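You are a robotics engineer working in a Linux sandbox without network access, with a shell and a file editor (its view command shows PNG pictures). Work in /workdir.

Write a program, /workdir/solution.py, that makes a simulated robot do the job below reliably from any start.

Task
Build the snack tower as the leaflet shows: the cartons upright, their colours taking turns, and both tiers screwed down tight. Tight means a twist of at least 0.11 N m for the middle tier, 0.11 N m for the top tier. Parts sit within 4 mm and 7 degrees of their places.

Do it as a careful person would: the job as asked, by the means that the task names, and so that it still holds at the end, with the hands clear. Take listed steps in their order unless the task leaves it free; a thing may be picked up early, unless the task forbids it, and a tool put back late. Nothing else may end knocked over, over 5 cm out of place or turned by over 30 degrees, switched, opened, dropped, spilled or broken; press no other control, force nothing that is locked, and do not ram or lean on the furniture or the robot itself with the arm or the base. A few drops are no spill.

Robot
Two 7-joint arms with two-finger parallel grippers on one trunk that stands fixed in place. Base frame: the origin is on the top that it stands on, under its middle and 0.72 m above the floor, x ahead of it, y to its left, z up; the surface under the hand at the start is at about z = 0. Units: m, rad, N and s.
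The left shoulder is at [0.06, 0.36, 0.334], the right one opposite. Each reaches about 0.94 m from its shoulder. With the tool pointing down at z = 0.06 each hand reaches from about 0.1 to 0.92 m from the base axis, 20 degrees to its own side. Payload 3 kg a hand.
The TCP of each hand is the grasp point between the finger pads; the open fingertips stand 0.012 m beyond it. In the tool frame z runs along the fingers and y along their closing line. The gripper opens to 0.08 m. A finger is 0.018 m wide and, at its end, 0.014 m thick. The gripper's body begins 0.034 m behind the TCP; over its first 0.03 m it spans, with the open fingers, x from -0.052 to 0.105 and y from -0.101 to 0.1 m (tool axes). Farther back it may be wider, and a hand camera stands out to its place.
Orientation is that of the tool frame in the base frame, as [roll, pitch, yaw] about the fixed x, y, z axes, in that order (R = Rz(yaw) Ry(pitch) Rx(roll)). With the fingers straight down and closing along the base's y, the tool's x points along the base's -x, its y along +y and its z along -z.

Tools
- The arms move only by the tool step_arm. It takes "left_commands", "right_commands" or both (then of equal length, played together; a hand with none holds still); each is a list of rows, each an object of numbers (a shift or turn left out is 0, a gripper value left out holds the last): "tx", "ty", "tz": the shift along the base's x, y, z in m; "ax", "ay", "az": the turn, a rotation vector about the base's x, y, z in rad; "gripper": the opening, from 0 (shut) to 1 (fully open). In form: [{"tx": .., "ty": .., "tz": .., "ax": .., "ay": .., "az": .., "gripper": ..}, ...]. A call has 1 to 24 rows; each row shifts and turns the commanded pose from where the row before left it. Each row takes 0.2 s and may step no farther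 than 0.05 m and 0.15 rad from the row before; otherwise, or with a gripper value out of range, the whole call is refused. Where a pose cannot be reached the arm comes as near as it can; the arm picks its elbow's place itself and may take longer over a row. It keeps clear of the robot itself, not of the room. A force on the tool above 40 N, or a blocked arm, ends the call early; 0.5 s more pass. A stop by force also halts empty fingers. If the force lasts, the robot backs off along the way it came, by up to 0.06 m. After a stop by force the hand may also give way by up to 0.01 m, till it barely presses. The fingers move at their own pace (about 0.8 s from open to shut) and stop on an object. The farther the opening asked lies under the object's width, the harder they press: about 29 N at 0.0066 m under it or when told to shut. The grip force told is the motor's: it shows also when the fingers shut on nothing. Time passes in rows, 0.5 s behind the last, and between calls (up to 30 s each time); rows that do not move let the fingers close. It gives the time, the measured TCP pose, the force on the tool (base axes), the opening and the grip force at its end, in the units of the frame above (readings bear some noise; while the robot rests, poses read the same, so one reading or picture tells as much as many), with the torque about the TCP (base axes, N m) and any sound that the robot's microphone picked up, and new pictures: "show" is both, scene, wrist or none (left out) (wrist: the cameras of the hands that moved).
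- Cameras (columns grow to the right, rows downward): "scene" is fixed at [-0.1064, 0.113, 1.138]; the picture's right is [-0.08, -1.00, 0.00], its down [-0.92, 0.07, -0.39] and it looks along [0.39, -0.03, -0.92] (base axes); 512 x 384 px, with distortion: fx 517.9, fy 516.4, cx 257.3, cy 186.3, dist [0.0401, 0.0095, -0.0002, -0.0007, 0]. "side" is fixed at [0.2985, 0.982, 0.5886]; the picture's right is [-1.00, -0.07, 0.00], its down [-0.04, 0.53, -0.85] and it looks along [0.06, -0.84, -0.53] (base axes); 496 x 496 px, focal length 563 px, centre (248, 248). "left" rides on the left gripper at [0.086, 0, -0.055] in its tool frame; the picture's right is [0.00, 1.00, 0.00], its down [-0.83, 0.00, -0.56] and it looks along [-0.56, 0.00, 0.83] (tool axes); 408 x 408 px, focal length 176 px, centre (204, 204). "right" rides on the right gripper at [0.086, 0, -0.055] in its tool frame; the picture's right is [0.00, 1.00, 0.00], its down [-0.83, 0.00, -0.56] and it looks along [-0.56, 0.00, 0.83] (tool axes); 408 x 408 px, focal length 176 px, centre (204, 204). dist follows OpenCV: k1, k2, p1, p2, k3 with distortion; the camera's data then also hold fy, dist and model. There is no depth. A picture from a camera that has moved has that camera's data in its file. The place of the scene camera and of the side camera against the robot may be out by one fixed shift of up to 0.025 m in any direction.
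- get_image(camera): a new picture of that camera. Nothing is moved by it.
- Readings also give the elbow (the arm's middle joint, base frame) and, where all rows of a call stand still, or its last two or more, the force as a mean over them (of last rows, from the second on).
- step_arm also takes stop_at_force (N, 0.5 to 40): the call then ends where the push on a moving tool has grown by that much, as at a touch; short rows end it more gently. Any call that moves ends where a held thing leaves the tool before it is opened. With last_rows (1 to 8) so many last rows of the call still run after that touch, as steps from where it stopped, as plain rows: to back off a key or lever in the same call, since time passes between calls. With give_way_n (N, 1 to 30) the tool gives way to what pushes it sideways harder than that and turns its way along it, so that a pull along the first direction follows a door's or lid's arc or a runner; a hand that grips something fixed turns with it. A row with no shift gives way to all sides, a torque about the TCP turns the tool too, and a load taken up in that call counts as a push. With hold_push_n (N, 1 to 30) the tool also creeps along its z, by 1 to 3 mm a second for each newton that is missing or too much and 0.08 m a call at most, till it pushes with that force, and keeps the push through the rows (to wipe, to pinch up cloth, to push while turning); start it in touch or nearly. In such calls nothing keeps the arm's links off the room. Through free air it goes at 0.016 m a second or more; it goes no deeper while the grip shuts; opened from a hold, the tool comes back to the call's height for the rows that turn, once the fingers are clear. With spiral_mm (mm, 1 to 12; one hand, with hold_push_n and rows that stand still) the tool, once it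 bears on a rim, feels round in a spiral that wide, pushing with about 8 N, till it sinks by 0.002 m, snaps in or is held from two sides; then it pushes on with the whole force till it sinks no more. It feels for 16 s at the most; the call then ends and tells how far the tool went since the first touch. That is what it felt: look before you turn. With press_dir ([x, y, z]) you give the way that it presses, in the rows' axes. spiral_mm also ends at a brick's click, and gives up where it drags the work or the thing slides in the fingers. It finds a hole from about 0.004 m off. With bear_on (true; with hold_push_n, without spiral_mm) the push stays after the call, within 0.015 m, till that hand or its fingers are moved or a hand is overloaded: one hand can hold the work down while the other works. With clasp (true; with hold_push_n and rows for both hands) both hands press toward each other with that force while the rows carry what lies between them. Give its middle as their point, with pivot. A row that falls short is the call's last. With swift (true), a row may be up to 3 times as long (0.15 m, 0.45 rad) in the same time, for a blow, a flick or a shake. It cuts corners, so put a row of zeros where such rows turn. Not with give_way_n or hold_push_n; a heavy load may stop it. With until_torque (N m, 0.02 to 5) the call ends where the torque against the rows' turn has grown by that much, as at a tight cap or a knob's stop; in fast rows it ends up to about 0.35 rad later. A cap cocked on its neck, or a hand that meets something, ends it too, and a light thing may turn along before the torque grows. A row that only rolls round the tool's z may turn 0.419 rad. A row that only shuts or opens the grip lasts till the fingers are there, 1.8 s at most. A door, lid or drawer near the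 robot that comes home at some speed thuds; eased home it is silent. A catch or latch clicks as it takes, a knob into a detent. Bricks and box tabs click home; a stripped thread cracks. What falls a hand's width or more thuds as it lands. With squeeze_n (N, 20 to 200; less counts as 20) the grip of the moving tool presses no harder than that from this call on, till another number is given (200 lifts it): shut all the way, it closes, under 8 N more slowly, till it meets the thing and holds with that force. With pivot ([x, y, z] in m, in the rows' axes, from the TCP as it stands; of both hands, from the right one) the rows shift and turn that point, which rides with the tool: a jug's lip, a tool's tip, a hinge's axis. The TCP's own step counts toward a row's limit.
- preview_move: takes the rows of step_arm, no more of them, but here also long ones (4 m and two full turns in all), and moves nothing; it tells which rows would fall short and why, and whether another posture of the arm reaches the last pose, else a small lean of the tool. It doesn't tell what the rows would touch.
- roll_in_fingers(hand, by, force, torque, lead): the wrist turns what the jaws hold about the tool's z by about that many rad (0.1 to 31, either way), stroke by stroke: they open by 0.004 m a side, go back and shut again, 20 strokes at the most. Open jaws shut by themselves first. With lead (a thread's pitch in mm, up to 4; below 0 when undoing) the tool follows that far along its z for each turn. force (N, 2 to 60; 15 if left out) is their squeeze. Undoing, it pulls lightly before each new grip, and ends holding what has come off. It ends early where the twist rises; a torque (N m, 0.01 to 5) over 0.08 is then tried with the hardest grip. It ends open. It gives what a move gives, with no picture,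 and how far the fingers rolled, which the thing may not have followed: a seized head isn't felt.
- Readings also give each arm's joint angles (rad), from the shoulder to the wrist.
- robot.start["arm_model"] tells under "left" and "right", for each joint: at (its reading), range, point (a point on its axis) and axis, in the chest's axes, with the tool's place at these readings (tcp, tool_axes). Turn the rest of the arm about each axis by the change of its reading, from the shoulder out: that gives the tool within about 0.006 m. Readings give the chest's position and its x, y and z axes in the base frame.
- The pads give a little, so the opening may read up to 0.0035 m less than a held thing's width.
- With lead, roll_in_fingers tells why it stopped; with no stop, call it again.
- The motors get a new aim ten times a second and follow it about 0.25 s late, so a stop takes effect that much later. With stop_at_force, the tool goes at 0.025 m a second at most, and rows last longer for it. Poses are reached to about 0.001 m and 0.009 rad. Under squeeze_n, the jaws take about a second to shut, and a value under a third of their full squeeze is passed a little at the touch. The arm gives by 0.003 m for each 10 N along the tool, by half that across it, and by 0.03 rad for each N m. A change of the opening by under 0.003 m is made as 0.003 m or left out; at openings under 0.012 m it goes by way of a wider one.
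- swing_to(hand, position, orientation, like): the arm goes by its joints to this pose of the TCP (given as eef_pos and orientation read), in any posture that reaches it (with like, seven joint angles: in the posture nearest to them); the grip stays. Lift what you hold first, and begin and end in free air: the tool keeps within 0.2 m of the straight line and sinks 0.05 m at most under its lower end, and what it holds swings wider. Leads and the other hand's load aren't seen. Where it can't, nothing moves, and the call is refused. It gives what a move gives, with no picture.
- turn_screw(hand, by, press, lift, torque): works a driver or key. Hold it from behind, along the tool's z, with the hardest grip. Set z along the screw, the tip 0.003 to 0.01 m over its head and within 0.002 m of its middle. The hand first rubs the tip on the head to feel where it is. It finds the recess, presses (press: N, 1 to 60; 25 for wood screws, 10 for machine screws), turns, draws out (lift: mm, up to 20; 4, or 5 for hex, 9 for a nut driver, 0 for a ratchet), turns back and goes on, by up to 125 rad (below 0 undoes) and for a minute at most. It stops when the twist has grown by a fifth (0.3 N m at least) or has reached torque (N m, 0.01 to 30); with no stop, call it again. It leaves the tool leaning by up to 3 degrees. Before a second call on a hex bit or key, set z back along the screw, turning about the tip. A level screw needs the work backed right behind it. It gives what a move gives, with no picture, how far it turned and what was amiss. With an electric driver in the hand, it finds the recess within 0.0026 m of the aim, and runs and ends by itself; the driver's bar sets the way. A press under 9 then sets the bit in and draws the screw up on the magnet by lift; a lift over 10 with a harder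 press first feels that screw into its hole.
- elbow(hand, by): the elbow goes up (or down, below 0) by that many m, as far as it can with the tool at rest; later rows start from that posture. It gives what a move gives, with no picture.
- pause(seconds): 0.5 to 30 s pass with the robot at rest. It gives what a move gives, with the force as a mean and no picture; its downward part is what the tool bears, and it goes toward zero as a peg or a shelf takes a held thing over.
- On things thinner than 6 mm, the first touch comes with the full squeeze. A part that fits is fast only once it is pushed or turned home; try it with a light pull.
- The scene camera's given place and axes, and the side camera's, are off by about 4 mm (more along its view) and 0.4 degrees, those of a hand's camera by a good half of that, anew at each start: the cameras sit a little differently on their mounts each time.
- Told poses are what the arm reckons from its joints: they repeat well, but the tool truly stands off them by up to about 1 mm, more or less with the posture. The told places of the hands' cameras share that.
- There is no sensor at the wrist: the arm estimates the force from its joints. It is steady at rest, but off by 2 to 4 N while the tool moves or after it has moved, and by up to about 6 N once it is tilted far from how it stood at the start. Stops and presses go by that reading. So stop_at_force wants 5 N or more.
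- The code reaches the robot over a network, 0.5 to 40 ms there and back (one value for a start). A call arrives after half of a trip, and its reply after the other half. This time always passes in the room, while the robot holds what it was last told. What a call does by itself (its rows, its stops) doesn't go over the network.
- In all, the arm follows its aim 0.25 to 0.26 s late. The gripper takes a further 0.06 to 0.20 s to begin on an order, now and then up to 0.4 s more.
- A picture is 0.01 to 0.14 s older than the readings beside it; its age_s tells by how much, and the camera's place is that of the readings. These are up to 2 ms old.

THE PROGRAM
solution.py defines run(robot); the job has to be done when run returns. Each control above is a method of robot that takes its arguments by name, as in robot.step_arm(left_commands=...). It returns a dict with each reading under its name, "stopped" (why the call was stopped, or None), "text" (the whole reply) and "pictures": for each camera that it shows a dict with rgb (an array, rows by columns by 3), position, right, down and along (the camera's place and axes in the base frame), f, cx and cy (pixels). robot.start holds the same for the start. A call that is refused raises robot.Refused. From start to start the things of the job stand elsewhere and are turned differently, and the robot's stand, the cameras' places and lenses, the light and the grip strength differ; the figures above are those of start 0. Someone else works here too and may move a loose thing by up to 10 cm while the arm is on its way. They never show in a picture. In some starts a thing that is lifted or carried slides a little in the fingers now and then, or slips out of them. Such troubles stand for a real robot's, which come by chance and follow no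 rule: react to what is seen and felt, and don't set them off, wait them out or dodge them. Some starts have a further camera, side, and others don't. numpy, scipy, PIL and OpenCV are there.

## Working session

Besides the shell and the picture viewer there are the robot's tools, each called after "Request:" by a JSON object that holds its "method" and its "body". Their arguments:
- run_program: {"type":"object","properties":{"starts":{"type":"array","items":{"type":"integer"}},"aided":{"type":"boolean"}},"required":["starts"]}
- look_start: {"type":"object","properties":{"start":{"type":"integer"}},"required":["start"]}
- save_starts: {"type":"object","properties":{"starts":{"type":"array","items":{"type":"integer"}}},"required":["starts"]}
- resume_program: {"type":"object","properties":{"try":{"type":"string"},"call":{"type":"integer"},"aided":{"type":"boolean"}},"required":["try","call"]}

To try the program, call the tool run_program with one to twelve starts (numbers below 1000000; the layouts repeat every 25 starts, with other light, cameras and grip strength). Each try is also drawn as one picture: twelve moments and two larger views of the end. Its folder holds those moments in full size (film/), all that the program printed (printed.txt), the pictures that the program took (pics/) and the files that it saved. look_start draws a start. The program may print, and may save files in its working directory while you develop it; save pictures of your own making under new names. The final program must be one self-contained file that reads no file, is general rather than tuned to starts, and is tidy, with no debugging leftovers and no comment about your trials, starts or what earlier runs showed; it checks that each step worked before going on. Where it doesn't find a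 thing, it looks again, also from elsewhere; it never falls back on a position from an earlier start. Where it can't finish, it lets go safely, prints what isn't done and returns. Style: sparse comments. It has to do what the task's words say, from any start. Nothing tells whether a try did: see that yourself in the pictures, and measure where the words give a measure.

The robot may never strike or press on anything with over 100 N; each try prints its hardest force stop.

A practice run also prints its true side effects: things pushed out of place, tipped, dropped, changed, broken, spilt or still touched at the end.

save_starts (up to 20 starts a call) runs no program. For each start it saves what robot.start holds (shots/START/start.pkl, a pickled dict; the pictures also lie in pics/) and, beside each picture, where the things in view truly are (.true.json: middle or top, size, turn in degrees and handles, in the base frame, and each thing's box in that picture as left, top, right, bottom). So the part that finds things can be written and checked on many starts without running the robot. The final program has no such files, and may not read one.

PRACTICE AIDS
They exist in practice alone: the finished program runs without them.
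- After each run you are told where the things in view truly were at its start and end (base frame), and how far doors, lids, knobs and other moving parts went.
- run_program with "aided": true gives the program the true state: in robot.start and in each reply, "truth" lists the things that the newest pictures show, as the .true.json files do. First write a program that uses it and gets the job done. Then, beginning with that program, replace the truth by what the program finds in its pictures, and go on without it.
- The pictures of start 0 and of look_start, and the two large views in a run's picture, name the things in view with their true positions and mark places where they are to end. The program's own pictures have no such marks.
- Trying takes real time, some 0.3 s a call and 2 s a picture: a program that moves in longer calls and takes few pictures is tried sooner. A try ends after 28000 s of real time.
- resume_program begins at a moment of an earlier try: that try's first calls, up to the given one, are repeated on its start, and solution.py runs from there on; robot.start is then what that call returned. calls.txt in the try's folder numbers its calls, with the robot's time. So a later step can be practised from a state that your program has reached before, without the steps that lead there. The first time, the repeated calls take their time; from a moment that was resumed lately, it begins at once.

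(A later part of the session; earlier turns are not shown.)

```bash
cd /workdir && cat src/s7_scene.py
```

```text
# ---------------------------------------------------------------- the scene and what to do next

COUNTS = {'base': 1, 'hoop': 1, 'middle': 1, 'top': 1, 'holder': 1, 'parts board': 1, 'carton board': 1,
          'leaflet': 1, 'teal': 3, 'red': 3, 'pink': 2, 'yellow': 2, 'lollipop': 3, 'side table': 1}
# The parts of a step, what carries them, their seats on it, and how far above a seat they enter and are let go.
Step = namedtuple('Step', 'kinds carrier seats entry release')
STEPS = (Step(('red', 'teal'), 'base', raised(BASE_POCKETS, BIG[2] / 2), POCKET_DEPTH, 0.0),
         Step(('hoop',), 'base', around(6) @ at(z=0.032) @ rz(np.pi), 0.076, 0.0745),
         Step(('middle',), 'base', at(z=[BASE_SEAT]), SCREW, 0.0045),
         Step(('pink', 'yellow'), 'middle', raised(MIDDLE_POCKETS, SMALL[2] / 2), POCKET_DEPTH, 0.0),
         Step(('top',), 'middle', at(z=[MIDDLE_SEAT]), SCREW, 0.0045),
         Step(('lollipop',), 'top', raised(HOLES, STICK - HOLE_DEPTH), HOLE_DEPTH, 0.007))
STEP_OF = {kind: step for step in STEPS for kind in step.kinds}
FLOORS = {'base': 0.0, 'middle': BASE_SEAT, 'top': BASE_SEAT + MIDDLE_SEAT}


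def merged(things):
    """One shape of several things, in the frame of the first."""
    shape, edges, count = Shape(things[0].shape.solids), [], 0
    for thing in things:
        T, e = inv(things[0].T) @ thing.T, thing.shape.edges.copy()
        e['p'], e['owner'] = apply(T, e['p']), e['owner'] + count
        for name in ('tangent', 'a', 'b'):
            e[name] = e[name] @ axes(T).T
        edges.append(e)
        count += len(thing.shape.solids)
    shape.solids, shape.edges = moved(solids_of(things), inv(things[0].T)), np.concatenate(edges)
    shape.radius = norm(shape.edges['p']).max() + HEAD
    return shape


class Scene:
    def __init__(self):
        self.things, self.mishaps = [], []

    def of(self, *kinds):
        return [thing for thing in self.things if thing.kind in kinds]

    def tower(self):
        return self.of('base') + [thing for thing in self.things if thing.seated]

    def loose(self, kinds=STEP_OF):
        return [thing for thing in self.of(*kinds) if not thing.seated and not thing.doubted]

    def in_doubt(self):
        return [thing for thing in self.things if thing.doubted]

    def missing(self):
        counts = {kind: count - sum(not thing.doubted for thing in self.of(kind)) for kind, count in COUNTS.items()}
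        return {kind: count for kind, count in counts.items() if count}

    def undone(self, kind):
        return COUNTS[kind] - sum(thing.seated and thing.tight for thing in self.of(kind))

    def step(self):
        return next((step for step in STEPS if any(map(self.undone, step.kinds))), None)

    def due(self):
        return [thing for thing in self.of(*self.step().kinds) if not (thing.seated and thing.tight)] if self.step() else []

    def start_afresh(self):
        self.mishaps = []
        for thing in self.things:
            thing.times_set_aside = 0
        for thing in self.due():
            thing.doubted, thing.views = True, []

    def solids(self, *without):
        return solids_of([thing for thing in self.things if thing not in without and not thing.doubted])

    def left_edge(self):
        if self.of('side table'):
            return self.of('side table')[0].T[1, 3]
        ys = [thing.T[1, 3] for thing in self.things]
        return (max(ys) + min(ys) + TABLE_WIDTH) / 2

    def obstacles(self, *without):
        """What a hand has to keep clear of; lollipops in their holes give way a little."""
        things = [grown(thing.solids, -0.003 * (thing.seated and thing.kind == 'lollipop'))
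                  for thing in self.things if thing not in without]
        return join(room_solids(self.left_edge()), *things)

    def ground(self, points):
        height = np.zeros(points.shape[:-1])
        for board in self.of('parts board', 'carton board'):
            local = np.abs((points - pos(board.T)) @ axes(board.T))
            height = np.maximum(height, BOARD * (local < board.shape.solids['half'][0])[..., :2].all(-1))
        return height

    # Keeping up with the pictures

    def candidates(self, kind, wanted, views):
        others, height = self.solids(), 0.07 * (1 + sum(thing.kind in FLOORS for thing in self.tower()))
        if kind in CARTONS or kind == 'lollipop':
            return find_painted(kind, wanted, views, others, max(height, 0.14), self.free_seats(kind))
        if kind == 'hoop':
            return [find_hoop(views, others, self.free_seats(kind))]
        return [(find_round if kind in FLOORS else find_straight)(kind, views, others)]

    def find_missing(self, views, held=None):
        if len(self.tower()) > 1 and any(thing.doubted and thing.kind in FLOORS for thing in self.tower()):
            self.find_tower(views, outline_matches('base', views, join(), 0, [0], count=1)[0] @ around(60))
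        for kind, wanted in self.missing().items():
            for thing in self.candidates(kind, wanted, views):
                if thing.quality > (0.45 if thing.shape.radius < 0.15 else 0.25):
                    stale = sorted((old for old in self.of(kind) if old.doubted), key=lambda old: norm(pos(old.T - thing.T)))
                    for old in stale[:1]:
                        thing.times_set_aside = old.times_set_aside
                        thing.false_alarms = (old.false_alarms + 1) * (norm(pos(old.T - thing.T)) < 0.005)
                    self.things = [old for old in self.things if old not in stale[:1]] + [thing]
        for thing in [thing for kind in STEP_OF for thing in self.loose([kind]) if thing is not held]:
            self.read_print(thing)
            self.try_seat(thing)

    def read_print(self, thing):
        if thing.kind in CARTONS:
            evidence = print_evidence(thing, thing.views, self.solids(thing)) + thing.right_way_up
            thing.T, thing.right_way_up = thing.T @ ry(np.pi * (evidence < 0)), min(abs(evidence), 0.15)

    def find_tower(self, views, guesses):
        tower = self.tower()
        shape, others = merged(tower), self.solids(*tower)
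        views = best_views(views, pos(guesses[0]), 3)
        T = max((fit_pose(shape, T, views, others, (4, 2), weight=LEVEL) for T in guesses), key=lambda fit: fit[1])[0]
        T, quality = fit_pose(shape, T, views, others, weight=LEVEL)
        if quality > 0.45:
            self.set_pose(tower[0], T)
            for thing in tower:
                thing.doubted, thing.views = False, list(views)

    def settle_tier(self, tier, view):
        """Finds how a tier and the tower under it are turned after the screwing."""
        seat = STEP_OF[tier.kind].seats[0]
        tier.seated, tier.views, tier.T = False, [view], self.carrier(tier.kind).T @ seat
        self.find_tower([view], self.of('base')[0].T @ rz(np.arange(-40, 11, 5) * DEG))
        for _ in range(2):
            tier.T = with_best_heading(tier)
            self.refine(tier, view)
        tier.seated, tier.T = True, placed(level(tier.T), pos(self.carrier(tier.kind).T @ seat))

    def check(self, view, *without):
        """Doubts the things that a new view should show but doesn't."""
        for thing in self.things:
            lost = thing.doubted and not thing.views
            if lost or thing in without or thing.shape.radius > 0.15 or norm(pos(thing.T - view.T)) > 0.38:
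                continue
            others = self.solids(thing)
            if len(open_edges(view, thing.shape, thing.T, others, 9999)['p']) > 0.2 * len(thing.shape.edges):
                quality = fit_pose(thing.shape, thing.T, [view], others, (4, 2), weight=spread_of(0.001, 0.03))[1]
                thing.false_alarms += thing.doubted and quality >= 0.55
                thing.doubted = quality < (0.55 if thing.doubted else 0.3 / 2 ** thing.false_alarms)
                thing.views = thing.views[-5:] + [view] * (quality > 0.45)

    def resting_poses(self, thing, views):
        """A thing's pose put down on what is close under it; at a board's edge that is either of two levels."""
        main, ray = thing.solids[:1 + (thing.kind in FLOORS)], unit(pos(thing.T - views[-1].T))
        floors = np.unique(self.ground(pos(thing.T) + 0.008 * around(4)[:, :3, 0]))
        gaps = (main['T'][:, 2, 3] - extent(main, UP[None, None])[:, 0]).min() - floors
        gap = min([*gaps] + [off[2] for off in pos(thing.T - self.free_seats(thing.kind)) if norm(off) < 0.008], key=abs)
        if len(gaps) > 1 and len(views) > 2 and abs(gap) < 0.005 and ray[2] < -0.5:
            return at(*np.outer(ray / ray[2], -gaps)) @ thing.T
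        return [raised(thing.T, -gap)] if abs(gap) < 0.0035 else []

    def refine(self, thing, view=None):
        """Fits a thing to its views, to the latest alone if it has shifted since the others."""
        def fit(views, windows):
            if thing in self.tower():
                prior = raised(thing.T, FLOORS[thing.kind] - thing.T[2, 3])
                return fit_pose(thing.shape, thing.T, views, others, windows, prior, LEVEL)
            fits = [fit_pose(thing.shape, T, views, others, windows, T, spread_of((0.02, 0.02, 0.0005), 0.05))
                    for T in self.resting_poses(thing, views)]
            fits = fits or [fit_pose(thing.shape, thing.T, views, others, windows, thing.T, spread_of(0.005, 0.1))]
            return max(fits, key=lambda found: found[1])

        others = self.solids(thing)
        if view:
            shown, facing = (len(open_edges(view, thing.shape, thing.T, solids, 9999)['p']) for solids in (others, join()))
            if shown < 20:
                return
            T, quality = fit([view], (7, 4, 2.5, 1.5))
            if shown < 0.7 * facing and 0.15 < quality < 0.55:
                return
            thing.doubted = quality < 0.4
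            if thing.doubted:
                return
            thing.views = [old for old in thing.views if old is not view][-3:] + [view]
            if differ(T, thing.T, 0.0025, 0.08):
                common = fit(thing.views, (4, 2.5, 1.5))[0]
                if fit_pose(thing.shape, common, [view], others, (1.5,), weight=spread_of(0.0003, 0.005))[1] > quality - 0.07:
                    T = common
                else:
                    thing.views = [view]
            self.set_pose(thing, T)
        T, thing.quality = fit(thing.views, (2.5, 1.5, 1.5))
        self.set_pose(thing, T)
        if thing.kind == 'hoop':
            thing.T = with_best_heading(thing)

    def set_pose(self, thing, T):
        if thing in self.tower():
            shift = raised(level(T), FLOORS[thing.kind] - T[2, 3]) @ inv(thing.T)
            for part in self.tower():
                part.T = shift @ part.T
        else:
            thing.T = level(T) if thing.kind not in CARTONS and lean(T) < 2 * DEG else T

    # Seats

    def carrier(self, kind):
        return self.of(STEP_OF[kind].carrier)[0]

    def free_seats(self, kind):
        """The seats that a kind of part may take next: colours take turns, and the bow goes before a red carton."""
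        step = STEP_OF.get(kind)
        if not step or not any(thing.kind == step.carrier for thing in self.tower()):
            return np.zeros((0, 4, 4))
        seats = self.carrier(kind).T @ step.seats
        free = np.ones(len(seats), bool)
        for thing in self.tower():
            apart = np.arange(len(seats)) - norm(pos(seats @ at(y=-0.06 * (kind == 'hoop')) - thing.T)).argmin()
            if thing.kind in step.kinds:
                free &= (apart != 0) & ((kind not in CARTONS) | (apart % 2 == (thing.kind != kind)))
            if (kind, thing.kind) == ('hoop', 'red'):
                free &= apart % 2 == 0
        return seats[free]

    def try_seat(self, thing):
        for seat in self.free_seats(thing.kind):
            error = inv(seat) @ thing.T
            turned = thing.kind in CARTONS and abs(error[1, 0]) > 0.11
            high = error[2, 3] - 0.005 * (thing.kind in TIERS)
            if norm(pos(error)[:2]) < (0.007 if thing.kind == 'lollipop' else 0.0045) and -0.008 < high < 0.004:
                if lean(error) < (10 if thing.kind == 'lollipop' else 6) * DEG and not turned:
                    thing.seated, thing.T = True, seat @ rz(heading(error) * (thing.kind not in CARTONS))

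    # Choosing a move

    def station(self, thing, grasps, poses, plays, costs=0.0, without=()):
        return Station(thing.kind, grasps, poses, self.obstacles(thing, *without), plays, costs, self.mishaps)

    def source(self, thing, T=None, without=()):
        T = thing.T if T is None else T
        if thing.kind == 'lollipop':
            return self.station(thing, lollipop_grasps(T, self.ground), T[None], PICK_PLAY, without=without)
        return self.station(thing, GRASPS[thing.kind], alike(thing.kind, T), PICK_PLAY, without=without)

    def grasp_cost(self, thing, T=None, without=(), most=7):
        source = self.source(thing, T, without)
        move = best_move(thing, source, source, most)
        return move.cost if move else np.inf

    def to_seat(self, thing, source, most=np.inf):
        seats = self.free_seats(thing.kind)
        seats = seats[clearance(moved(thing.shape.solids, seats), self.solids(thing, *self.tower())) > 0.001]
        if STEP_OF[thing.kind] is not self.step() or not len(seats):
            return None
        G, poses = source.grasps['T'], alike(thing.kind, raised(seats, STEP_OF[thing.kind].release))
        if thing.kind in TIERS:
            costs = np.where(G[:, 2, 2] < -0.997, 0, np.inf)
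        elif thing.kind == 'lollipop':
            # A hand keeps to its own side and begins with the far hole.
            leftward = poses[:, 1, :3] @ G[:, :3, 2].T + 100 * (poses[:, 1, 3:] - poses[:, 1, 3].mean())
            costs = np.where(unsure(source.grasps), np.inf, [leftward - leftward.min(), leftward.max() - leftward])
        else:
            # The foot has to show in the hand's camera.
            costs = 2 * np.maximum(G[:, 2, 0], 0) + np.where(G[:, 2, 0] > 0.6, np.inf, 0)
        move = best_move(thing, source, self.station(thing, source.grasps, poses, PUT_PLAY, costs), most)
        return move and move._replace(purpose='seat')

    def regrip(self, tier):
        grasps = GRASPS[tier.kind][GRASPS[tier.kind]['T'][:, 2, 2] < -0.997]
        station = self.station(tier, grasps, alike(tier.kind, tier.T), PICK_PLAY)
        move = best_move(tier, station, station)
        return move and move._replace(purpose='tighten')

    def free_spots(self, thing, count=7):
        span = 0.05 if thing.kind == 'lollipop' else thing.shape.radius
        spots = np.stack(mesh(np.arange(0.22, 0.6, 0.02), self.left_edge() - np.arange(0.12, TABLE_WIDTH - 0.15, 0.02), [0]), 1)
        heights = self.ground(spots[:, None] + (span + 0.004) * around(12)[:, :3, 0])
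        spots = (spots + heights[:, :1] * UP)[np.ptp(heights, axis=1) == 0]
        others = self.obstacles(thing, *self.of('parts board', 'carton board', 'side table'))[1:]
        room = clearance(moved(drum(span, 0, 0.12), at(*spots.T)), others, 0.09)
        radius = np.min([norm((spots - pos(T))[:, :2]) for T in SHOULDER.values()], 0)
        costs = 15 * (0.09 - room) + norm(spots - pos(thing.T)) + 10 * np.maximum(0.33 - radius, 0)
        costs, chosen = costs + 50 * (room < 0.005), []
        for k in np.argsort(costs):
            if len(chosen) < count and (norm(spots[chosen] - spots[k]) > 0.09).all():
                chosen.append(k)
        return spots[chosen], np.where(costs < 50, costs, np.inf)[chosen]

    def rests(self, thing, grasps, upright=False):
        """A station of poses at free spots; lying ones cost more where the hand can't lean over their top end."""
        stances = [np.eye(4)]
        if thing.kind in CARTONS:
            stances += [] if upright else list(rx(np.pi / 2) @ around(4))
            stances = [raised(T, np.abs(T[2, :3]) @ CARTONS[thing.kind] / 2) for T in stances]
        if thing.kind == 'lollipop':
            rolls = rz(np.arctan2(thing.T[2, 1], -thing.T[2, 0])) @ around(36 if len(grasps) < 3 else 1)
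            stances = [at(0.02, 0, HEAD + drop) @ ry(82.2 * DEG) @ roll for drop in (0, 0.003) for roll in rolls]
        spots, costs = self.free_spots(thing)
        poses = (at(*spots.T)[:, None, None] @ around(12)[:, None] @ np.array(stances)).reshape(-1, 4, 4)
        leaning = at(*pos(poses).T) @ rz(np.arctan2(poses[:, 1, 2], poses[:, 0, 2])) @ at(0.03, 0, 0.03) @ ry(0.8) @ DOWN
        hemmed_in = clearance(moved(join(SHUT_HAND[6:], ball((0, 0, -0.24), 0.1)), leaning), self.obstacles(thing)) < 0.003
        reach = np.min([np.abs(norm(pos(leaning @ inv(FLANGE) - T)) - 0.5) for T in SHOULDER.values()], 0)
        costs = np.repeat(costs, 12 * len(stances)) + (lean(poses) > 1) * (3 + 4 * hemmed_in + 15 * np.maximum(reach - 0.1, 0))
        return self.station(thing, grasps, poses, PUT_PLAY, costs[:, None])

    def aside(self, thing, source):
        """A move to a free spot, if possible to one from which the thing can go on toward its seat."""
        target, moves = self.rests(thing, source.grasps), []
        while len(moves) < 6 and (move := best_move(thing, source, target)):
            onward = self.source(thing, move.end.T)
            if STEP_OF[thing.kind] is not self.step() or self.to_seat(thing, onward, 4.5):
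                return move
            moves.append((move, onward))
            target.ban(move.end.T)
        for move, onward in moves:
            if best_move(thing, onward, self.rests(thing, onward.grasps, upright=True)):
                return move
        return moves[0][0] if moves else None

    def way_to_room(self, thing):
        """Places round a thing, and from each how far it would have to slide to where a hand fits over it."""
        reach, solids = np.arange(-50, 51) * 0.005, join(self.obstacles(thing), *FOOT.values())
        shifts = at(*mesh(reach, reach))
        free = clearance(moved(thing.solids[:1], raised(shifts, 0.002)), solids, 0.001) > -0.003
        places, source = pos(shifts @ thing.T), self.source(thing)
        tools, grasps = (source.poses[:, None] @ source.grasps['T']).reshape(-1, 4, 4), np.tile(source.grasps, len(source.poses))
        tried = free & (np.arange(len(free)) % 8 == 0) & np.all([norm(places - pos(T)) > 0.39 for T in SHOULDER.values()], 0)
        left = np.full(len(free), 0.4)
        for k in np.argsort(grasps['cost'] + 100 * grasps['spare'] + 10 * tools[:, 2, 2] - 100 * tools[:, 2, 3])[:8]:
            hands = hand_at(shifts[tried] @ tools[k], np.full(tried.sum(), grasps['width'][k] + 0.008))
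            left[np.flatnonzero(tried)[clearance(hands, solids, 0.003) > 0.002]] = 0
        steps = -0.005 * np.hypot(*np.mgrid[-1:2, -1:2])
        for _ in range(80):
            left = np.where(free, ndimage.grey_erosion(left.reshape(len(reach), -1), structure=steps).ravel(), 0.4)
        return places[free], left[free]

    def push(self, thing):
        """A straight push with shut fingers to where the thing is easier to grasp, or on the way there."""
        best, lengths = Move(thing, None, None, 25), np.arange(1, 21) * 0.01
        places, left = self.way_to_room(thing)
        fans = (rz(np.arctan2(thing.T[1, 2], thing.T[0, 2])) @ around(24))[:, None] @ rz(np.array([0, 3, -3, 6, -6]) * DEG)
        for fan in fans[5:20] if thing.kind == 'lollipop' else fans:
            poses = fan[:, None] @ at(lengths) @ inv(fan)[:, None] @ thing.T
            room = np.array([clearance(moved(thing.shape.solids[:1], raised(T, 0.002)), self.obstacles(thing)) for T in poses])
            runs = np.cumprod(room > -np.minimum(0.05 * lengths, 0.003) - 0.001, 1).sum(1)
            way, poses, stops = fan[runs.argmax()], poses[runs.argmax()], [k for k in (2, 4, 7, 11, 15, 19) if k < runs.max()]
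            pushers = pusher_poses(thing, way, self.ground(pos(thing.T))) if stops else []
            source = len(pushers) and self.station(thing, pushers, thing.T[None], PUSH_PLAY)
            if not source or not best_move(thing, source, source):
                continue
            for k in stops:
                move = best_move(thing, source, self.station(thing, pushers, poses[k:k + 1], PUSH_PLAY), best.cost - 15 * lengths[k])
                if move and source.spaces[HANDS.index(move.end.hand)].line(move.start.q, move.end.tool, SHUT_HAND) is not None:
                    cost, further = move.cost + 15 * lengths[k], left[norm(places - pos(poses[k])).argmin()]
                    cost += min(self.grasp_cost(thing, poses[k], most=min(7, best.cost - cost)), 8 + 30 * further)
                    best = min(best, move._replace(cost=cost, purpose='push'), key=lambda move: move.cost)
        return best if best.start else None

    def roll(self, lollipop):
        """A stroke over the head that rolls it round the stick's end, toward where it is easier to grasp."""
        T, best = lollipop.T, Move(lollipop, None, None, 30)
        end = at(*pos(T @ at(z=-STICK)))
        for sense in (1, -1):
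            way = rz(np.arctan2(T[1, 2], T[0, 2]) + sense * 96 * DEG)
            poses, to_go = end @ rz(sense * 0.11 * np.arange(1, 15)) @ inv(end) @ T, np.inf
            room = clearance(moved(lollipop.shape.solids[:1], raised(poses, 0.003)), self.obstacles(lollipop))
            for k, rolled in enumerate(poses[np.minimum.accumulate(room) > -0.001][1::2]):
                lying = raised(rolled, self.ground(pos(rolled)) + HEAD - rolled[2, 3])
                to_go = min(to_go, 1.5 * k + self.grasp_cost(lollipop, lying, most=min(7, to_go - 1.5 * k)))
            for slant in np.array([0, 15, -15, 30, -30, 40, 52]) * DEG:
                rollers, extra = roller_poses(T, way @ ry(slant)), to_go + 4 * abs(slant)
                strokes = at(*pos(way @ ry(slant / 2) @ at([0, 0.03])).T)
                ends = [self.station(lollipop, rollers, stroke @ T[None], PUSH_PLAY) for stroke in strokes]
                if move := best_move(lollipop, *ends, best.cost - extra):
                    best = move._replace(cost=move.cost + extra, purpose='roll')
        return best if best.start else None

    def way_out(self, lollipop):
        """A frame on the ground under a lollipop's stick, its x across the stick and toward the freer side."""
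        T, spot = lollipop.T, pos(lollipop.T @ at(z=-0.032))
        ways = at(*spot[:2], self.ground(spot)) @ rz(np.arctan2(T[1, 2], T[0, 2]) + np.array([100, -100]) * DEG)
        return ways[clearance(moved(ball((0.05, 0, 0.05), 0), ways), join(self.obstacles(lollipop), *FOOT.values()), 0.1).argmax()]

    def rake(self, lollipop):
        """A move that sets another lollipop's stick behind this one's, where the fingers can't get."""
        over, beside = mesh(np.arange(0, 46, 15) * DEG, np.arange(-30, 31, 15) * DEG)
        poses = alike('lollipop', self.way_out(lollipop) @ at(-0.008 - 0.01 * over, 0, 0.002) @ ry(over) @ rx(beside) @ at(z=STICK))
        moves = []
        for other in [other for other in self.of('lollipop') if other is not lollipop]:
            source = self.source(other)
            blocked_poses = clearance(moved(other.shape.solids, raised(poses, 0.002)), self.solids(other)) < 0.001
            costs = np.where(blocked_poses[:, None] | unsure(source.grasps), np.inf, lean(poses)[:, None] + 2 * other.seated)
            moves.append(best_move(other, source, self.station(other, source.grasps, poses, PUT_PLAY, costs)))
        move = min(filter(None, moves), key=lambda move: move.cost, default=None)
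        return move and move._replace(purpose='rake', stroke=0.055 * self.way_out(lollipop)[:3, 0])

    def burden(self, thing):
        """How much of the other loose things lies or leans on this one."""
        others = [other for other in self.loose() if other is not thing]
        covered = clearance(moved(thing.shape.solids, raised(thing.T, np.array([0.01, 0.03]))), solids_of(others)).min() < -0.003
        slanted = [other for other in others if other.kind in CARTONS and np.abs(other.T[2, :3]).max() < 0.99]
        return 9 * covered + 2 * (clearance(thing.solids[None], solids_of(slanted))[0] < 0.003)

    def next_move(self):
        due = sorted(self.due(), key=self.burden)
        if due[0].seated:
            return self.regrip(due[0])
        sources = {thing: self.source(thing) for thing in due}
        moves = [self.to_seat(thing, sources[thing]) for thing in due]
        best = min(filter(None, moves), default=None,
                   key=lambda move: move.cost + self.burden(move.thing) - 1.5 * (lean(move.thing.T) > 0.5))
        if best and best.cost + self.burden(best.thing) < 6.5:
            return best
        for thing in due:
            if self.burden(thing) < 9 and np.isfinite(self.grasp_cost(thing)) and thing.times_set_aside < 2:
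                if move := self.aside(thing, sources[thing]):
                    return move
        return best or next(filter(None, map(self.make_room, due)), None)

    def make_room(self, thing):
        """A move that frees a thing: of a neighbour if those are what is in the way, else a push."""
        hemmed_in = self.burden(thing) >= 9 or not np.isfinite(self.grasp_cost(thing))
        around_it = thing.solids if hemmed_in else solids_of(self.tower())
        near = {other: clearance(around_it[None], other.solids, 0.1)[0] for other in self.loose() if other is not thing}
        near = [other for other in sorted(near, key=near.get) if near[other] < 0.1 and other.times_set_aside < 3]
        if np.isfinite(self.grasp_cost(thing, without=near)):
            for other in sorted(near, key=lambda other: np.isinf(self.grasp_cost(thing, without=[other]))):
                if move := self.aside(other, self.source(other)):
                    return move
        rolls = thing.kind == 'lollipop' and thing.T[2, 3] < 0.04
        move = hemmed_in and (rolls and (self.roll(thing) or self.rake(thing)) or self.push(thing))
        return move or self.aside(thing, self.source(thing))
```

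```bash
cd /workdir && cat src/s6_plan.py
```

```text
# ---------------------------------------------------------------- grasps

# The tool's pose in a thing's frame, the width it holds, how much more it needs to get there, and how poor a hold it is.
GRASP = np.dtype([('T', float, (4, 4)), ('width', float), ('spare', float), ('cost', float)])
FROM_PAD = DOWN @ at(z=-0.003)
PICK_PLAY, PUT_PLAY, PUSH_PLAY = (0.003, 0.008), (0.0025, 0.0045), (0.004,)
PAD_POINTS = np.stack(mesh(np.linspace(-0.0075, 0.0075, 6), [0], np.linspace(-0.0045, 0.0105, 6)), 1)


def grasp_rows(kind, T, width, cost, spare=0.0):
    rows = np.zeros(len(T), GRASP)
    rows['T'], rows['width'], rows['spare'], rows['cost'] = T, width, spare, cost
    rows = rows[rows['cost'] < 4]
    return rows[clearance(moved(hand_solids(width)[6:], rows['T']), SHAPES[kind].solids) > 0.007]


def carton_grasps(kind):
    found = []
    for frame in (np.eye(4), rz(np.pi / 2), rx(np.pi / 2), rx(-np.pi / 2)):
        half = np.abs(CARTONS[kind] @ axes(frame)) / 2
        if half[1] > 0.03:
            continue
        spots = [h - np.array([0.011, 0.006] if h > 0.015 else [0.006, 0.002]) for h in half[::2]]
        x, z, pitch = mesh(*[np.r_[0, s, -s] for s in spots], np.arange(-180, 180, 10) * DEG)
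        local = at(x, 0, z) @ ry(pitch) @ FROM_PAD
        bearing = np.clip((half - np.abs(apply(local, PAD_POINTS))).min(2) / 0.003 + 0.5, 0, 1).mean(1)
        T = frame @ local
        found.append(grasp_rows(kind, T, 2 * half[1], 2 * (1 - bearing) + 9 * (bearing < 0.5) + 15 * np.abs(x)))
    return np.concatenate(found)


def post_grasps(kind, width, heights):
    z, pitch = mesh(heights, np.arange(-50, 51, 10) * DEG)
    return grasp_rows(kind, at(z=z) @ ry(pitch) @ FROM_PAD, width, np.abs(pitch) + 50 * (z - heights[0]))


def hoop_grasps():
    yaw, pitch, flip = mesh(np.arange(-150, 151, 15) * DEG, np.arange(-30, 31, 15) * DEG, [0, np.pi])
    T = rz(yaw) @ at(0, HOOP_RADIUS, 0.014) @ ry(pitch) @ rz(flip) @ FROM_PAD
    return grasp_rows('hoop', T, 0.002, 4 * np.abs(pitch) + 1.5 * np.abs(np.cos(3 * yaw)) + 0.5 * np.abs(np.sin(yaw)))


def dipped(T, tool, hoop, angle):
    """A pose turned about its own origin so that the hoop's side away from the tool goes down."""
    return nudged(T, np.r_[0, 0, 0, angle * unit(cross(hoop[:3, 2], pos(hoop - tool)))])


def lollipop_grasps(T, ground):
    """By the head or by the stick; fingers that come askew open wider and turn it as they shut."""
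    def from_above(spot, lowest):
        yaw, pitch, low = mesh(np.arange(0, 360, 6) * DEG, np.arange(-60, 61, 10) * DEG, lowest)
        rise = 0.009 * (np.cos(pitch) + np.abs(np.sin(pitch))) + low
        G = inv(T) @ at(*spot) @ at(z=rise) @ rz(yaw) @ ry(pitch) @ FROM_PAD
        return G, np.arcsin(np.minimum(np.abs(G[:, 2, 1]), 0.99)), rise

    G, skew, rise = from_above(pos(T), np.array([0.003, 0.0055, 0.0092]) - HEAD)
    neck = np.maximum((0.009 * np.sin(skew) + 0.004) / np.cos(skew) - HEAD, 0)
    costs = 3 * np.sin(skew) ** 2 + (rise / 0.0055) ** 2 + 9 * (skew > 0.96) + 9 * (rise > 0.0077)
    found = [grasp_rows('lollipop', G, 2 * HEAD, costs, 2 * neck)]
    for along, low in ((0.034, -0.0037), (0.046, -0.0025)):
        spot = pos(T @ at(z=-along))
        G, skew, _ = from_above(spot, [max(low, ground(spot) + 0.0018 - spot[2])])
        costs = 30 * along + skew ** 2 + 9 * (skew > 1.1) + 9 * (np.abs(G[:, 2, 2]) > 0.75)
        found.append(grasp_rows('lollipop', G, 0.0036, costs, 0.02 * np.tan(skew)))
    return np.concatenate(found)


def unsure(grasps):
    """Which grasps of a lollipop leave it open where the stick points."""
    return (grasps['spare'] > 0.001) | (grasps['width'] < HEAD)


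def roller_poses(T, face):
    """Shut fingertips on a lollipop's head: their end or its edge lies in a plane, trailing along that one's x."""
    yaw, tilt = mesh(np.arange(4) * np.pi / 2, np.arange(-45, 46, 15) * DEG)
    across = np.where(np.cos(2 * yaw) > 0, 0.012, 0.009)
    tips = at(*pos(T)) @ face @ at(z=HEAD + 0.0015) @ rx(tilt) @ at(across - 0.019, across * np.sign(tilt))
    return grasp_rows('lollipop', inv(T) @ tips @ rz(yaw) @ DOWN @ at(z=-0.012), 0, 100 * across + np.abs(tilt), -2 * PUSH_PLAY[0])


def pusher_poses(thing, way, ground):
    """Shut fingers behind a thing, in the form of grasps."""
    leans = np.array([0, 20, -20, 40, -40]) * DEG
    yaw, pitch, roll, high, behind = mesh(np.arange(4) * np.pi / 2, leans, leans, [0.004, 0.0115], [0.014, 0.02, 0.028])
    T = at(*pos(thing.T)) @ way @ at(-extent(thing.solids[:1], way[None, None, :3, 0])[0, 0] - behind)
    T = T @ rz(yaw) @ ry(pitch) @ rx(roll) @ DOWN @ at(z=-0.008)
    corners = np.stack(mesh([-0.009, 0.009], [-0.0145, 0.0145], [0.012]), 1)
    T = raised(T, ground + high - apply(T, corners)[..., 2].min(1))
    touching = clearance(moved(hand_solids(0)[:6], T), thing.solids) < 0.003
    cost = 30 * behind + 60 * high + 0.5 * (np.abs(pitch) + np.abs(roll)) + 9 * touching
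    return grasp_rows(thing.kind, inv(thing.T) @ T, 0, cost, -2 * PUSH_PLAY[0])


GRASPS = {kind: carton_grasps(kind) for kind in CARTONS}
GRASPS.update(middle=post_grasps('middle', 0.03, [0.051]), top=post_grasps('top', 0.04, [0.023, 0.028]), hoop=hoop_grasps())


def alike(kind, poses):
    """Poses together with all those in which the thing looks the same."""
    count = {'hoop': 1, 'middle': 12, 'top': 12, 'lollipop': 24}.get(kind, 2)
    return (poses[..., None, :, :] @ around(count)).reshape(-1, 4, 4)


# ---------------------------------------------------------------- planning

HOVER = 0.09
# The hoop goes out of round in a squeeze, so it is carried canted in a gap between the pads.
HOOP_GAP, CANT = 0.005, 14 * DEG
SHUT_HAND = join(hand_solids(0)[:6], grown(hand_solids(0)[6:], 0.003))


def hand_at(T, width):
    """The hand's solids, with some room to spare round its body, for poses and openings."""
    solids = moved(SHUT_HAND, T)
    spread = (T[..., :3, 1] * np.asarray(width)[..., None] / 2)[..., None, :]
    solids['T'][..., :3, :3, 3] += spread
    solids['T'][..., 3:6, :3, 3] -= spread
    return solids


def room_solids(left_edge):
    return join(block((-1, 1), (-1.5, 1.5), (-0.2, 0)), block((0.705, 1), (-1.5, 1.5), (0, 1.5)), POLE,
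                block((-1, 1), (left_edge + 0.015, 1.5), (0, 0.1)), block((-1, 1), (-1.5, left_edge - TABLE_WIDTH), (0, 1.5)))


class Space:
    """What one arm has to keep clear of."""

    def __init__(self, hand, solids, other_q=PARKED):
        self.hand = hand
        other_arm = grown(arm_solids(OTHER[hand], other_q[None], SHUT_HAND)[0], 0.02)
        self.solids = join(solids, other_arm, FOOT[OTHER[hand]], ball(pos(SHOULDER[OTHER[hand]]), 0.125))

    def room(self, q, carried, limit=0.02):
        arm = arm_solids(self.hand, q, carried)
        arm['grow'][:, :len(LINK_BALLS)] += 0.006
        return np.minimum(clearance(arm[:, 8:], self.solids, limit),
                          clearance(arm[:, FIRST_FOREARM_BALL:], FOOT[self.hand], limit))

    def line(self, q, goal, carried):
        """The posture after a straight move to a pose, if the arm can make it without a touch."""
        path = follow(self.hand, q, goal)
        return path[-1] if path is not None and self.room(path[1:], carried, 0.002).min() > 0.0005 else None

    def swings(self, a, b, carried, least):
        q = np.linspace(a, b, int(np.abs((b - a) * [1, 1, 1, 1, 0.5, 0.5, 0.3]).max() / 0.04) + 3)
        return self.room(q[1:-1], carried, least + 0.001).min() >= least

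    def hover(self, q, carried):
        """A posture above this one that a single swing joins to it, or None."""
        T = tool_at(self.hand, q)
        for goal in (raised(T, HOVER), raised(T, HOVER / 3) @ at(z=-HOVER)):
            above = eased(self.hand, q, goal)
            if self.swings(q, above, carried, 0.002) and self.room(above[None], carried)[0] > 0.008:
                return above
        return None

    def retreats(self, q):
        T = tool_at(self.hand, q)
        home = unit(pos(SHOULDER[self.hand] - T) * (0.5, 1, 0))
        shifts = 0.06 * UP, 0.14 * UP, 0.24 * UP, 0.06 * UP + 0.13 * home
        folded = np.r_[q[0], READY[1:6], q[6]], np.r_[q[0], PARKED[1:4], q[4:]], np.r_[PARKED[:4], q[4:]]
        return [eased(self.hand, q, at(*shift) @ T) for shift in shifts] + list(folded)

    def route(self, start, end, carried):
        """Postures to swing through from one to another, or None."""
        room = self.room(np.array([start, end]), carried, 0.023).min()
        least = room - min(0.003, abs(room) / 2)
        if self.swings(start, end, carried, least):
            return [end]
        vias = [self.retreats(q) for q in (start, (start + end) / 2, end)]
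        ways = [[start] + [q for q in way if q is not None] + [end] for way in itertools.product(*[[None] + v for v in vias])]
        ways.sort(key=lambda way: (np.abs(np.diff(way, axis=0)).max(1) + 0.5).sum() + 4 * tool_at(self.hand, np.array(way))[:, 2, 3].max())
        for margin in (least, min(least, 0.004)):
            known = {}
            for way in ways:
                for a, b in zip(way, way[1:]):
                    if (id(a), id(b)) not in known:
                        known[id(a), id(b)] = self.swings(a, b, carried, margin)
                    if not known[id(a), id(b)]:
                        break
                else:
                    return way[1:]
        return None


class Visit:
    """A hand at a thing: the thing's pose, the grasp, the play beside each pad and the arm's postures."""

    def __init__(self, hand, kind, T, grasp, play):
        self.hand, self.kind, self.T, self.grasp = hand, kind, T, grasp
        self.opening = grasp['width'] + grasp['spare'] + 2 * play
        self.tool, self.load = T @ grasp['T'], moved(SHAPES[kind].solids, inv(grasp['T']))
        self.lift = 0.04 if kind == 'lollipop' and lean(T) < 0.3 else 0.026 + 0.15 * lean(T) * (kind == 'hoop')
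        backs = np.arange(0.015, 0.051, 0.005)
        free = clearance(moved(block((-0.01, 0.01), (-0.03, 0.03), (-0.03, 0.012)), at(z=-backs)), self.load) > 0.004
        self.back = at(z=-backs[free.argmax() if free.any() else -1])
        self.q = self.empty_hover = self.laden_hover = self.cost = None

    def reach(self, space):
        """Looks for a posture from which the arm can leave, both with the thing and without."""
        T, fingers = self.tool, hand_at(np.eye(4), self.opening)
        options = postures(self.hand, T)[:30]
        options = options[space.room(options, fingers[6:], 0.003) > 0.001] if len(options) else options
        for _ in range(3):
            if not len(options):
                break
            self.q, options = options[0], options[np.abs(options - options[0]).max(1) > 0.4]
            ends = space.line(self.q, T @ self.back, fingers), space.line(self.q, raised(T, self.lift), fingers)
            if self.kind == 'hoop':
                ends += space.line(self.q, dipped(raised(T, 0.01), T, self.T, -CANT), hand_at(np.eye(4), 0)[6:]),
            if all(end is not None for end in ends):
                self.empty_hover, self.laden_hover = space.hover(ends[0], fingers), space.hover(ends[1], join(fingers, self.load))
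                if self.empty_hover is not None and self.laden_hover is not None:
                    return True
        return False


class Station:
    """The costs of holding a thing at some poses, by hand, pose and grasp; checked only as far as needed."""

    def __init__(self, kind, grasps, poses, solids, plays, costs, mishaps):
        self.kind, self.grasps, self.poses, self.plays = kind, grasps, poses, plays
        self.solids = join(solids, *FOOT.values())
        self.spaces = [Space(hand, solids) for hand in HANDS]
        along = apply(placed(poses, 0), grasps['T'][:, :3, 2])
        tilt = np.arccos(np.clip(-along[..., 2], -1, 1))
        wrist = apply(poses, pos(grasps['T'])) - FLANGE[2, 3] * along
        reach = np.array([norm(wrist - pos(SHOULDER[hand])) for hand in HANDS])
        self.cost = 0.6 * tilt ** 2 + 6 * (reach - 0.48) ** 2 + 8 * np.maximum(0.32 - reach, 0) + costs
        for hand, tool in mishaps:
            away = norm(wrist - pos(tool @ inv(FLANGE))) + norm(apply(poses, pos(grasps['T'] @ MOUNT)) - pos(tool @ MOUNT))
            self.cost[HANDS.index(hand)] += np.exp(-(away / 0.1) ** 2)
        self.cost[(tilt > 95 * DEG) | (reach < 0.16) | (reach > 0.79)] = np.inf
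        self.play, self.visits = np.zeros(tilt.shape), {}
        self.best = self.cost.min(1)

    def fit_hand(self, p, g):
        tools, width = self.poses[p] @ self.grasps['T'][g], self.grasps['width'][g] + self.grasps['spare'][g]
        room = np.zeros((len(self.plays), len(p)))
        for k, play in enumerate(self.plays):
            wanted = room[k - 1] >= self.plays[k - 1] if k else np.ones(len(p), bool)
            room[k, wanted] = clearance(hand_at(tools[wanted], width[wanted] + 2 * play), self.solids, min(play, 0.005))
        self.play[p, g], room = np.array(self.plays)[room.argmax(0)], room.max(0)
        self.cost[:, p, g] += np.where(room < 0.0008, np.inf, 2 * (np.maximum(0.004 - room, 0) / 0.003) ** 2)
        self.best[:, np.unique(g)] = self.cost[:, :, np.unique(g)].min(1)

    def fit_arm(self, h, p, g):
        visit = self.visits[h, p, g] = Visit(HANDS[h], self.kind, self.poses[p], self.grasps[g], self.play[p, g])
        self.cost[h, p, g] += max(awkwardness(visit.q) - 1, 0) if visit.reach(self.spaces[h]) else np.inf
        visit.cost, self.best[h, g] = self.cost[h, p, g], self.cost[h, :, g].min()

    def settled(self, h, g, elsewhere):
        """Checks the most promising visit with this hand and grasp a step further; gives it once it has passed."""
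        p = self.cost[h, :, g].argmin()
        if not self.play[p, g]:
            near = np.union1d(np.argsort((self.best + elsewhere).min(0))[:300], [g])
            total = np.where(self.play[:, near] > 0, np.inf, (self.cost[:, :, near] + elsewhere[:, None, near]).min(0))
            total[p, near == g] = -1
            order = np.argsort(total, axis=None)[:min(300, np.isfinite(total).sum())]
            self.fit_hand(order // len(near), near[order % len(near)])
            return None
        if (h, p, g) not in self.visits:
            self.fit_arm(h, p, g)
        return self.visits[h, p, g] if np.isfinite(self.cost[h, p, g]) else None

    def ban(self, T):
        self.cost[:, (np.abs(self.poses[:, :3, 2:] - T[:3, 2:]) < 0.001).all((1, 2))] = np.inf
        self.best = self.cost.min(1)


class InHand:
    """Stands in for the station of a thing that is held already, and for the visit there."""
    cost = 0.0

    def __init__(self, hand, grasps):
        self.grasps, self.best = grasps, np.where(np.array(HANDS)[:, None] == hand, np.zeros(len(grasps)), np.inf)

    def settled(self, *_):
        return self


Move = namedtuple('Move', 'thing start end cost purpose stroke', defaults=['aside', None])


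def best_move(thing, source, target, most=np.inf):
    """The cheapest pair of visits that takes a thing from one station to another."""
    move = None
    for count in range(1000):
        total = source.best + target.best + source.grasps['cost']
        h, g = np.unravel_index(total.argmin(), total.shape)
        if not total[h, g] < (move.cost - 0.01 * count if move else most):
            break
        start = source.settled(h, g, target.best + source.grasps['cost'])
        end = start and target.settled(h, g, source.best + source.grasps['cost'])
        if end and (cost := start.cost + end.cost + source.grasps['cost'][g]) < (move.cost if move else most):
            move = Move(thing, start, end, cost)
    return move


def watch_postures(hand, solids, other_arm, marks):
    """Postures from which a hand's camera sees some marks, one above the other, closely and from sides well apart."""
    space, fingers, found = Space(hand, join(solids, other_arm.ravel())), hand_at(np.eye(4), 0.08), []
    blockers = join(grown(solids, 0.007 * (solids['grow'] != 0)), other_arm[1, :-11], other_arm[1, -5:])
    far, rise, roll, high = mesh([0.13, 0.16, 0.2], np.array([0, 15, 30]) * DEG, np.arange(8) * np.pi / 4, [0.1, 0.35, 0.6])
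    for side in around(18):
        tools = at(*marks[1]) @ side @ ry(np.pi / 2 + rise) @ at(z=-far) @ rz(roll) @ rx(-high) @ inv(MOUNT)
        x, y, z = np.moveaxis(apply(inv(tools @ MOUNT), marks), -1, 0)
        shown = ((np.abs(x) < z) & (-z < y) & (y < np.where(np.abs(x) < 0.3 * z, 0.65, -0.22) * z)).all(1)
        roomy = clearance(moved(fingers, tools), space.solids, 0.03) > 0.022
        costs, options = np.where(shown & roomy, 12 * far + tools[:, 2, 2], np.inf), []
        for k in [k for k in np.argsort(costs)[:30] if costs[k] < 3]:
            eye = pos(tools[k] @ MOUNT)
            if not blocked(eye, marks, blockers).any():
                arm_behind = blocked(eye, eye + 6 * (marks[1:3] - eye), other_arm[1]).mean()
                options += [(costs[k] + arm_behind + awkwardness(q), q, side[:3, 0]) for q in postures(hand, tools[k])[:1]]
        options.sort(key=lambda option: option[0])
        found += itertools.islice((option for option in options if space.room(option[1][None], fingers, 0.03)[0] > 0.02), 2)
    choices = [(sum(post[0] - 9 for post in posts) + sum(0.3 * np.abs(a[1] - b[1]).max() + 0.7 / (1.001 - abs(a[2] @ b[2]))
                                                         for a, b in itertools.combinations(posts, 2)), posts)
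               for count in (0, 2, 3) for posts in itertools.combinations(found, count)]
    return [post[1] for post in min(choices, key=lambda choice: choice[0])[1]]


def outlooks(solids, carried, points, weights, views):
    """Hands and postures, best first, whose cameras show most of some weighted points from sides not yet taken."""
    def shown(cameras):
        local = apply(inv(cameras), points)
        x, y, z = np.moveaxis(local, -1, 0)
        return (np.abs(x) < z) & (-z < y) & (y < 0.2 * z) & (norm(local) < 0.38)

    earlier = [(unit(pos(view.T) - points), shown(view.T)) for view in views]
    weights = weights * 0.4 ** sum(seen for _, seen in earlier)
    centre = points[(np.exp(-(norm(points[:, None] - points) / 0.12) ** 2) @ weights * weights).argmax()]
    yaw, tilt = mesh(np.arange(0, 360, 45) * DEG, np.array([-15, 10, 35]) * DEG)
    options = []
    for eye in centre + np.vstack([0.24 * UP, 0.21 * UP + 0.13 * around(8)[:, :3, 0], 0.19 * UP + 0.21 * around(8)[:, :3, 0]]):
        gains = weights * ~blocked(eye, points, solids, 0.8)
        for direction, seen in earlier:
            gains = gains * np.where(seen, np.clip(norm(unit(eye - points) - direction) / 0.6, 0, 1), 1)
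        tools = at(*eye) @ rz(yaw) @ ry(tilt) @ DOWN @ at(*-pos(MOUNT))
        gains = shown(tools @ MOUNT) @ (gains / norm(points - eye)) * np.cos(tilt)
        options += [(gain * liking, hand, T) for gain, T in zip(gains, tools) for hand, liking in zip(carried, (1, 0.6))]
    spaces = {hand: Space(hand, solids) for hand in carried}
    for _, hand, T in sorted(options, key=lambda option: -option[0]):
        q = postures(hand, T)[:1]
        if len(q) and awkwardness(q[0]) < 1.2 and spaces[hand].room(q, carried[hand], 0.04)[0] > 0.03:
            yield hand, q[0]
```

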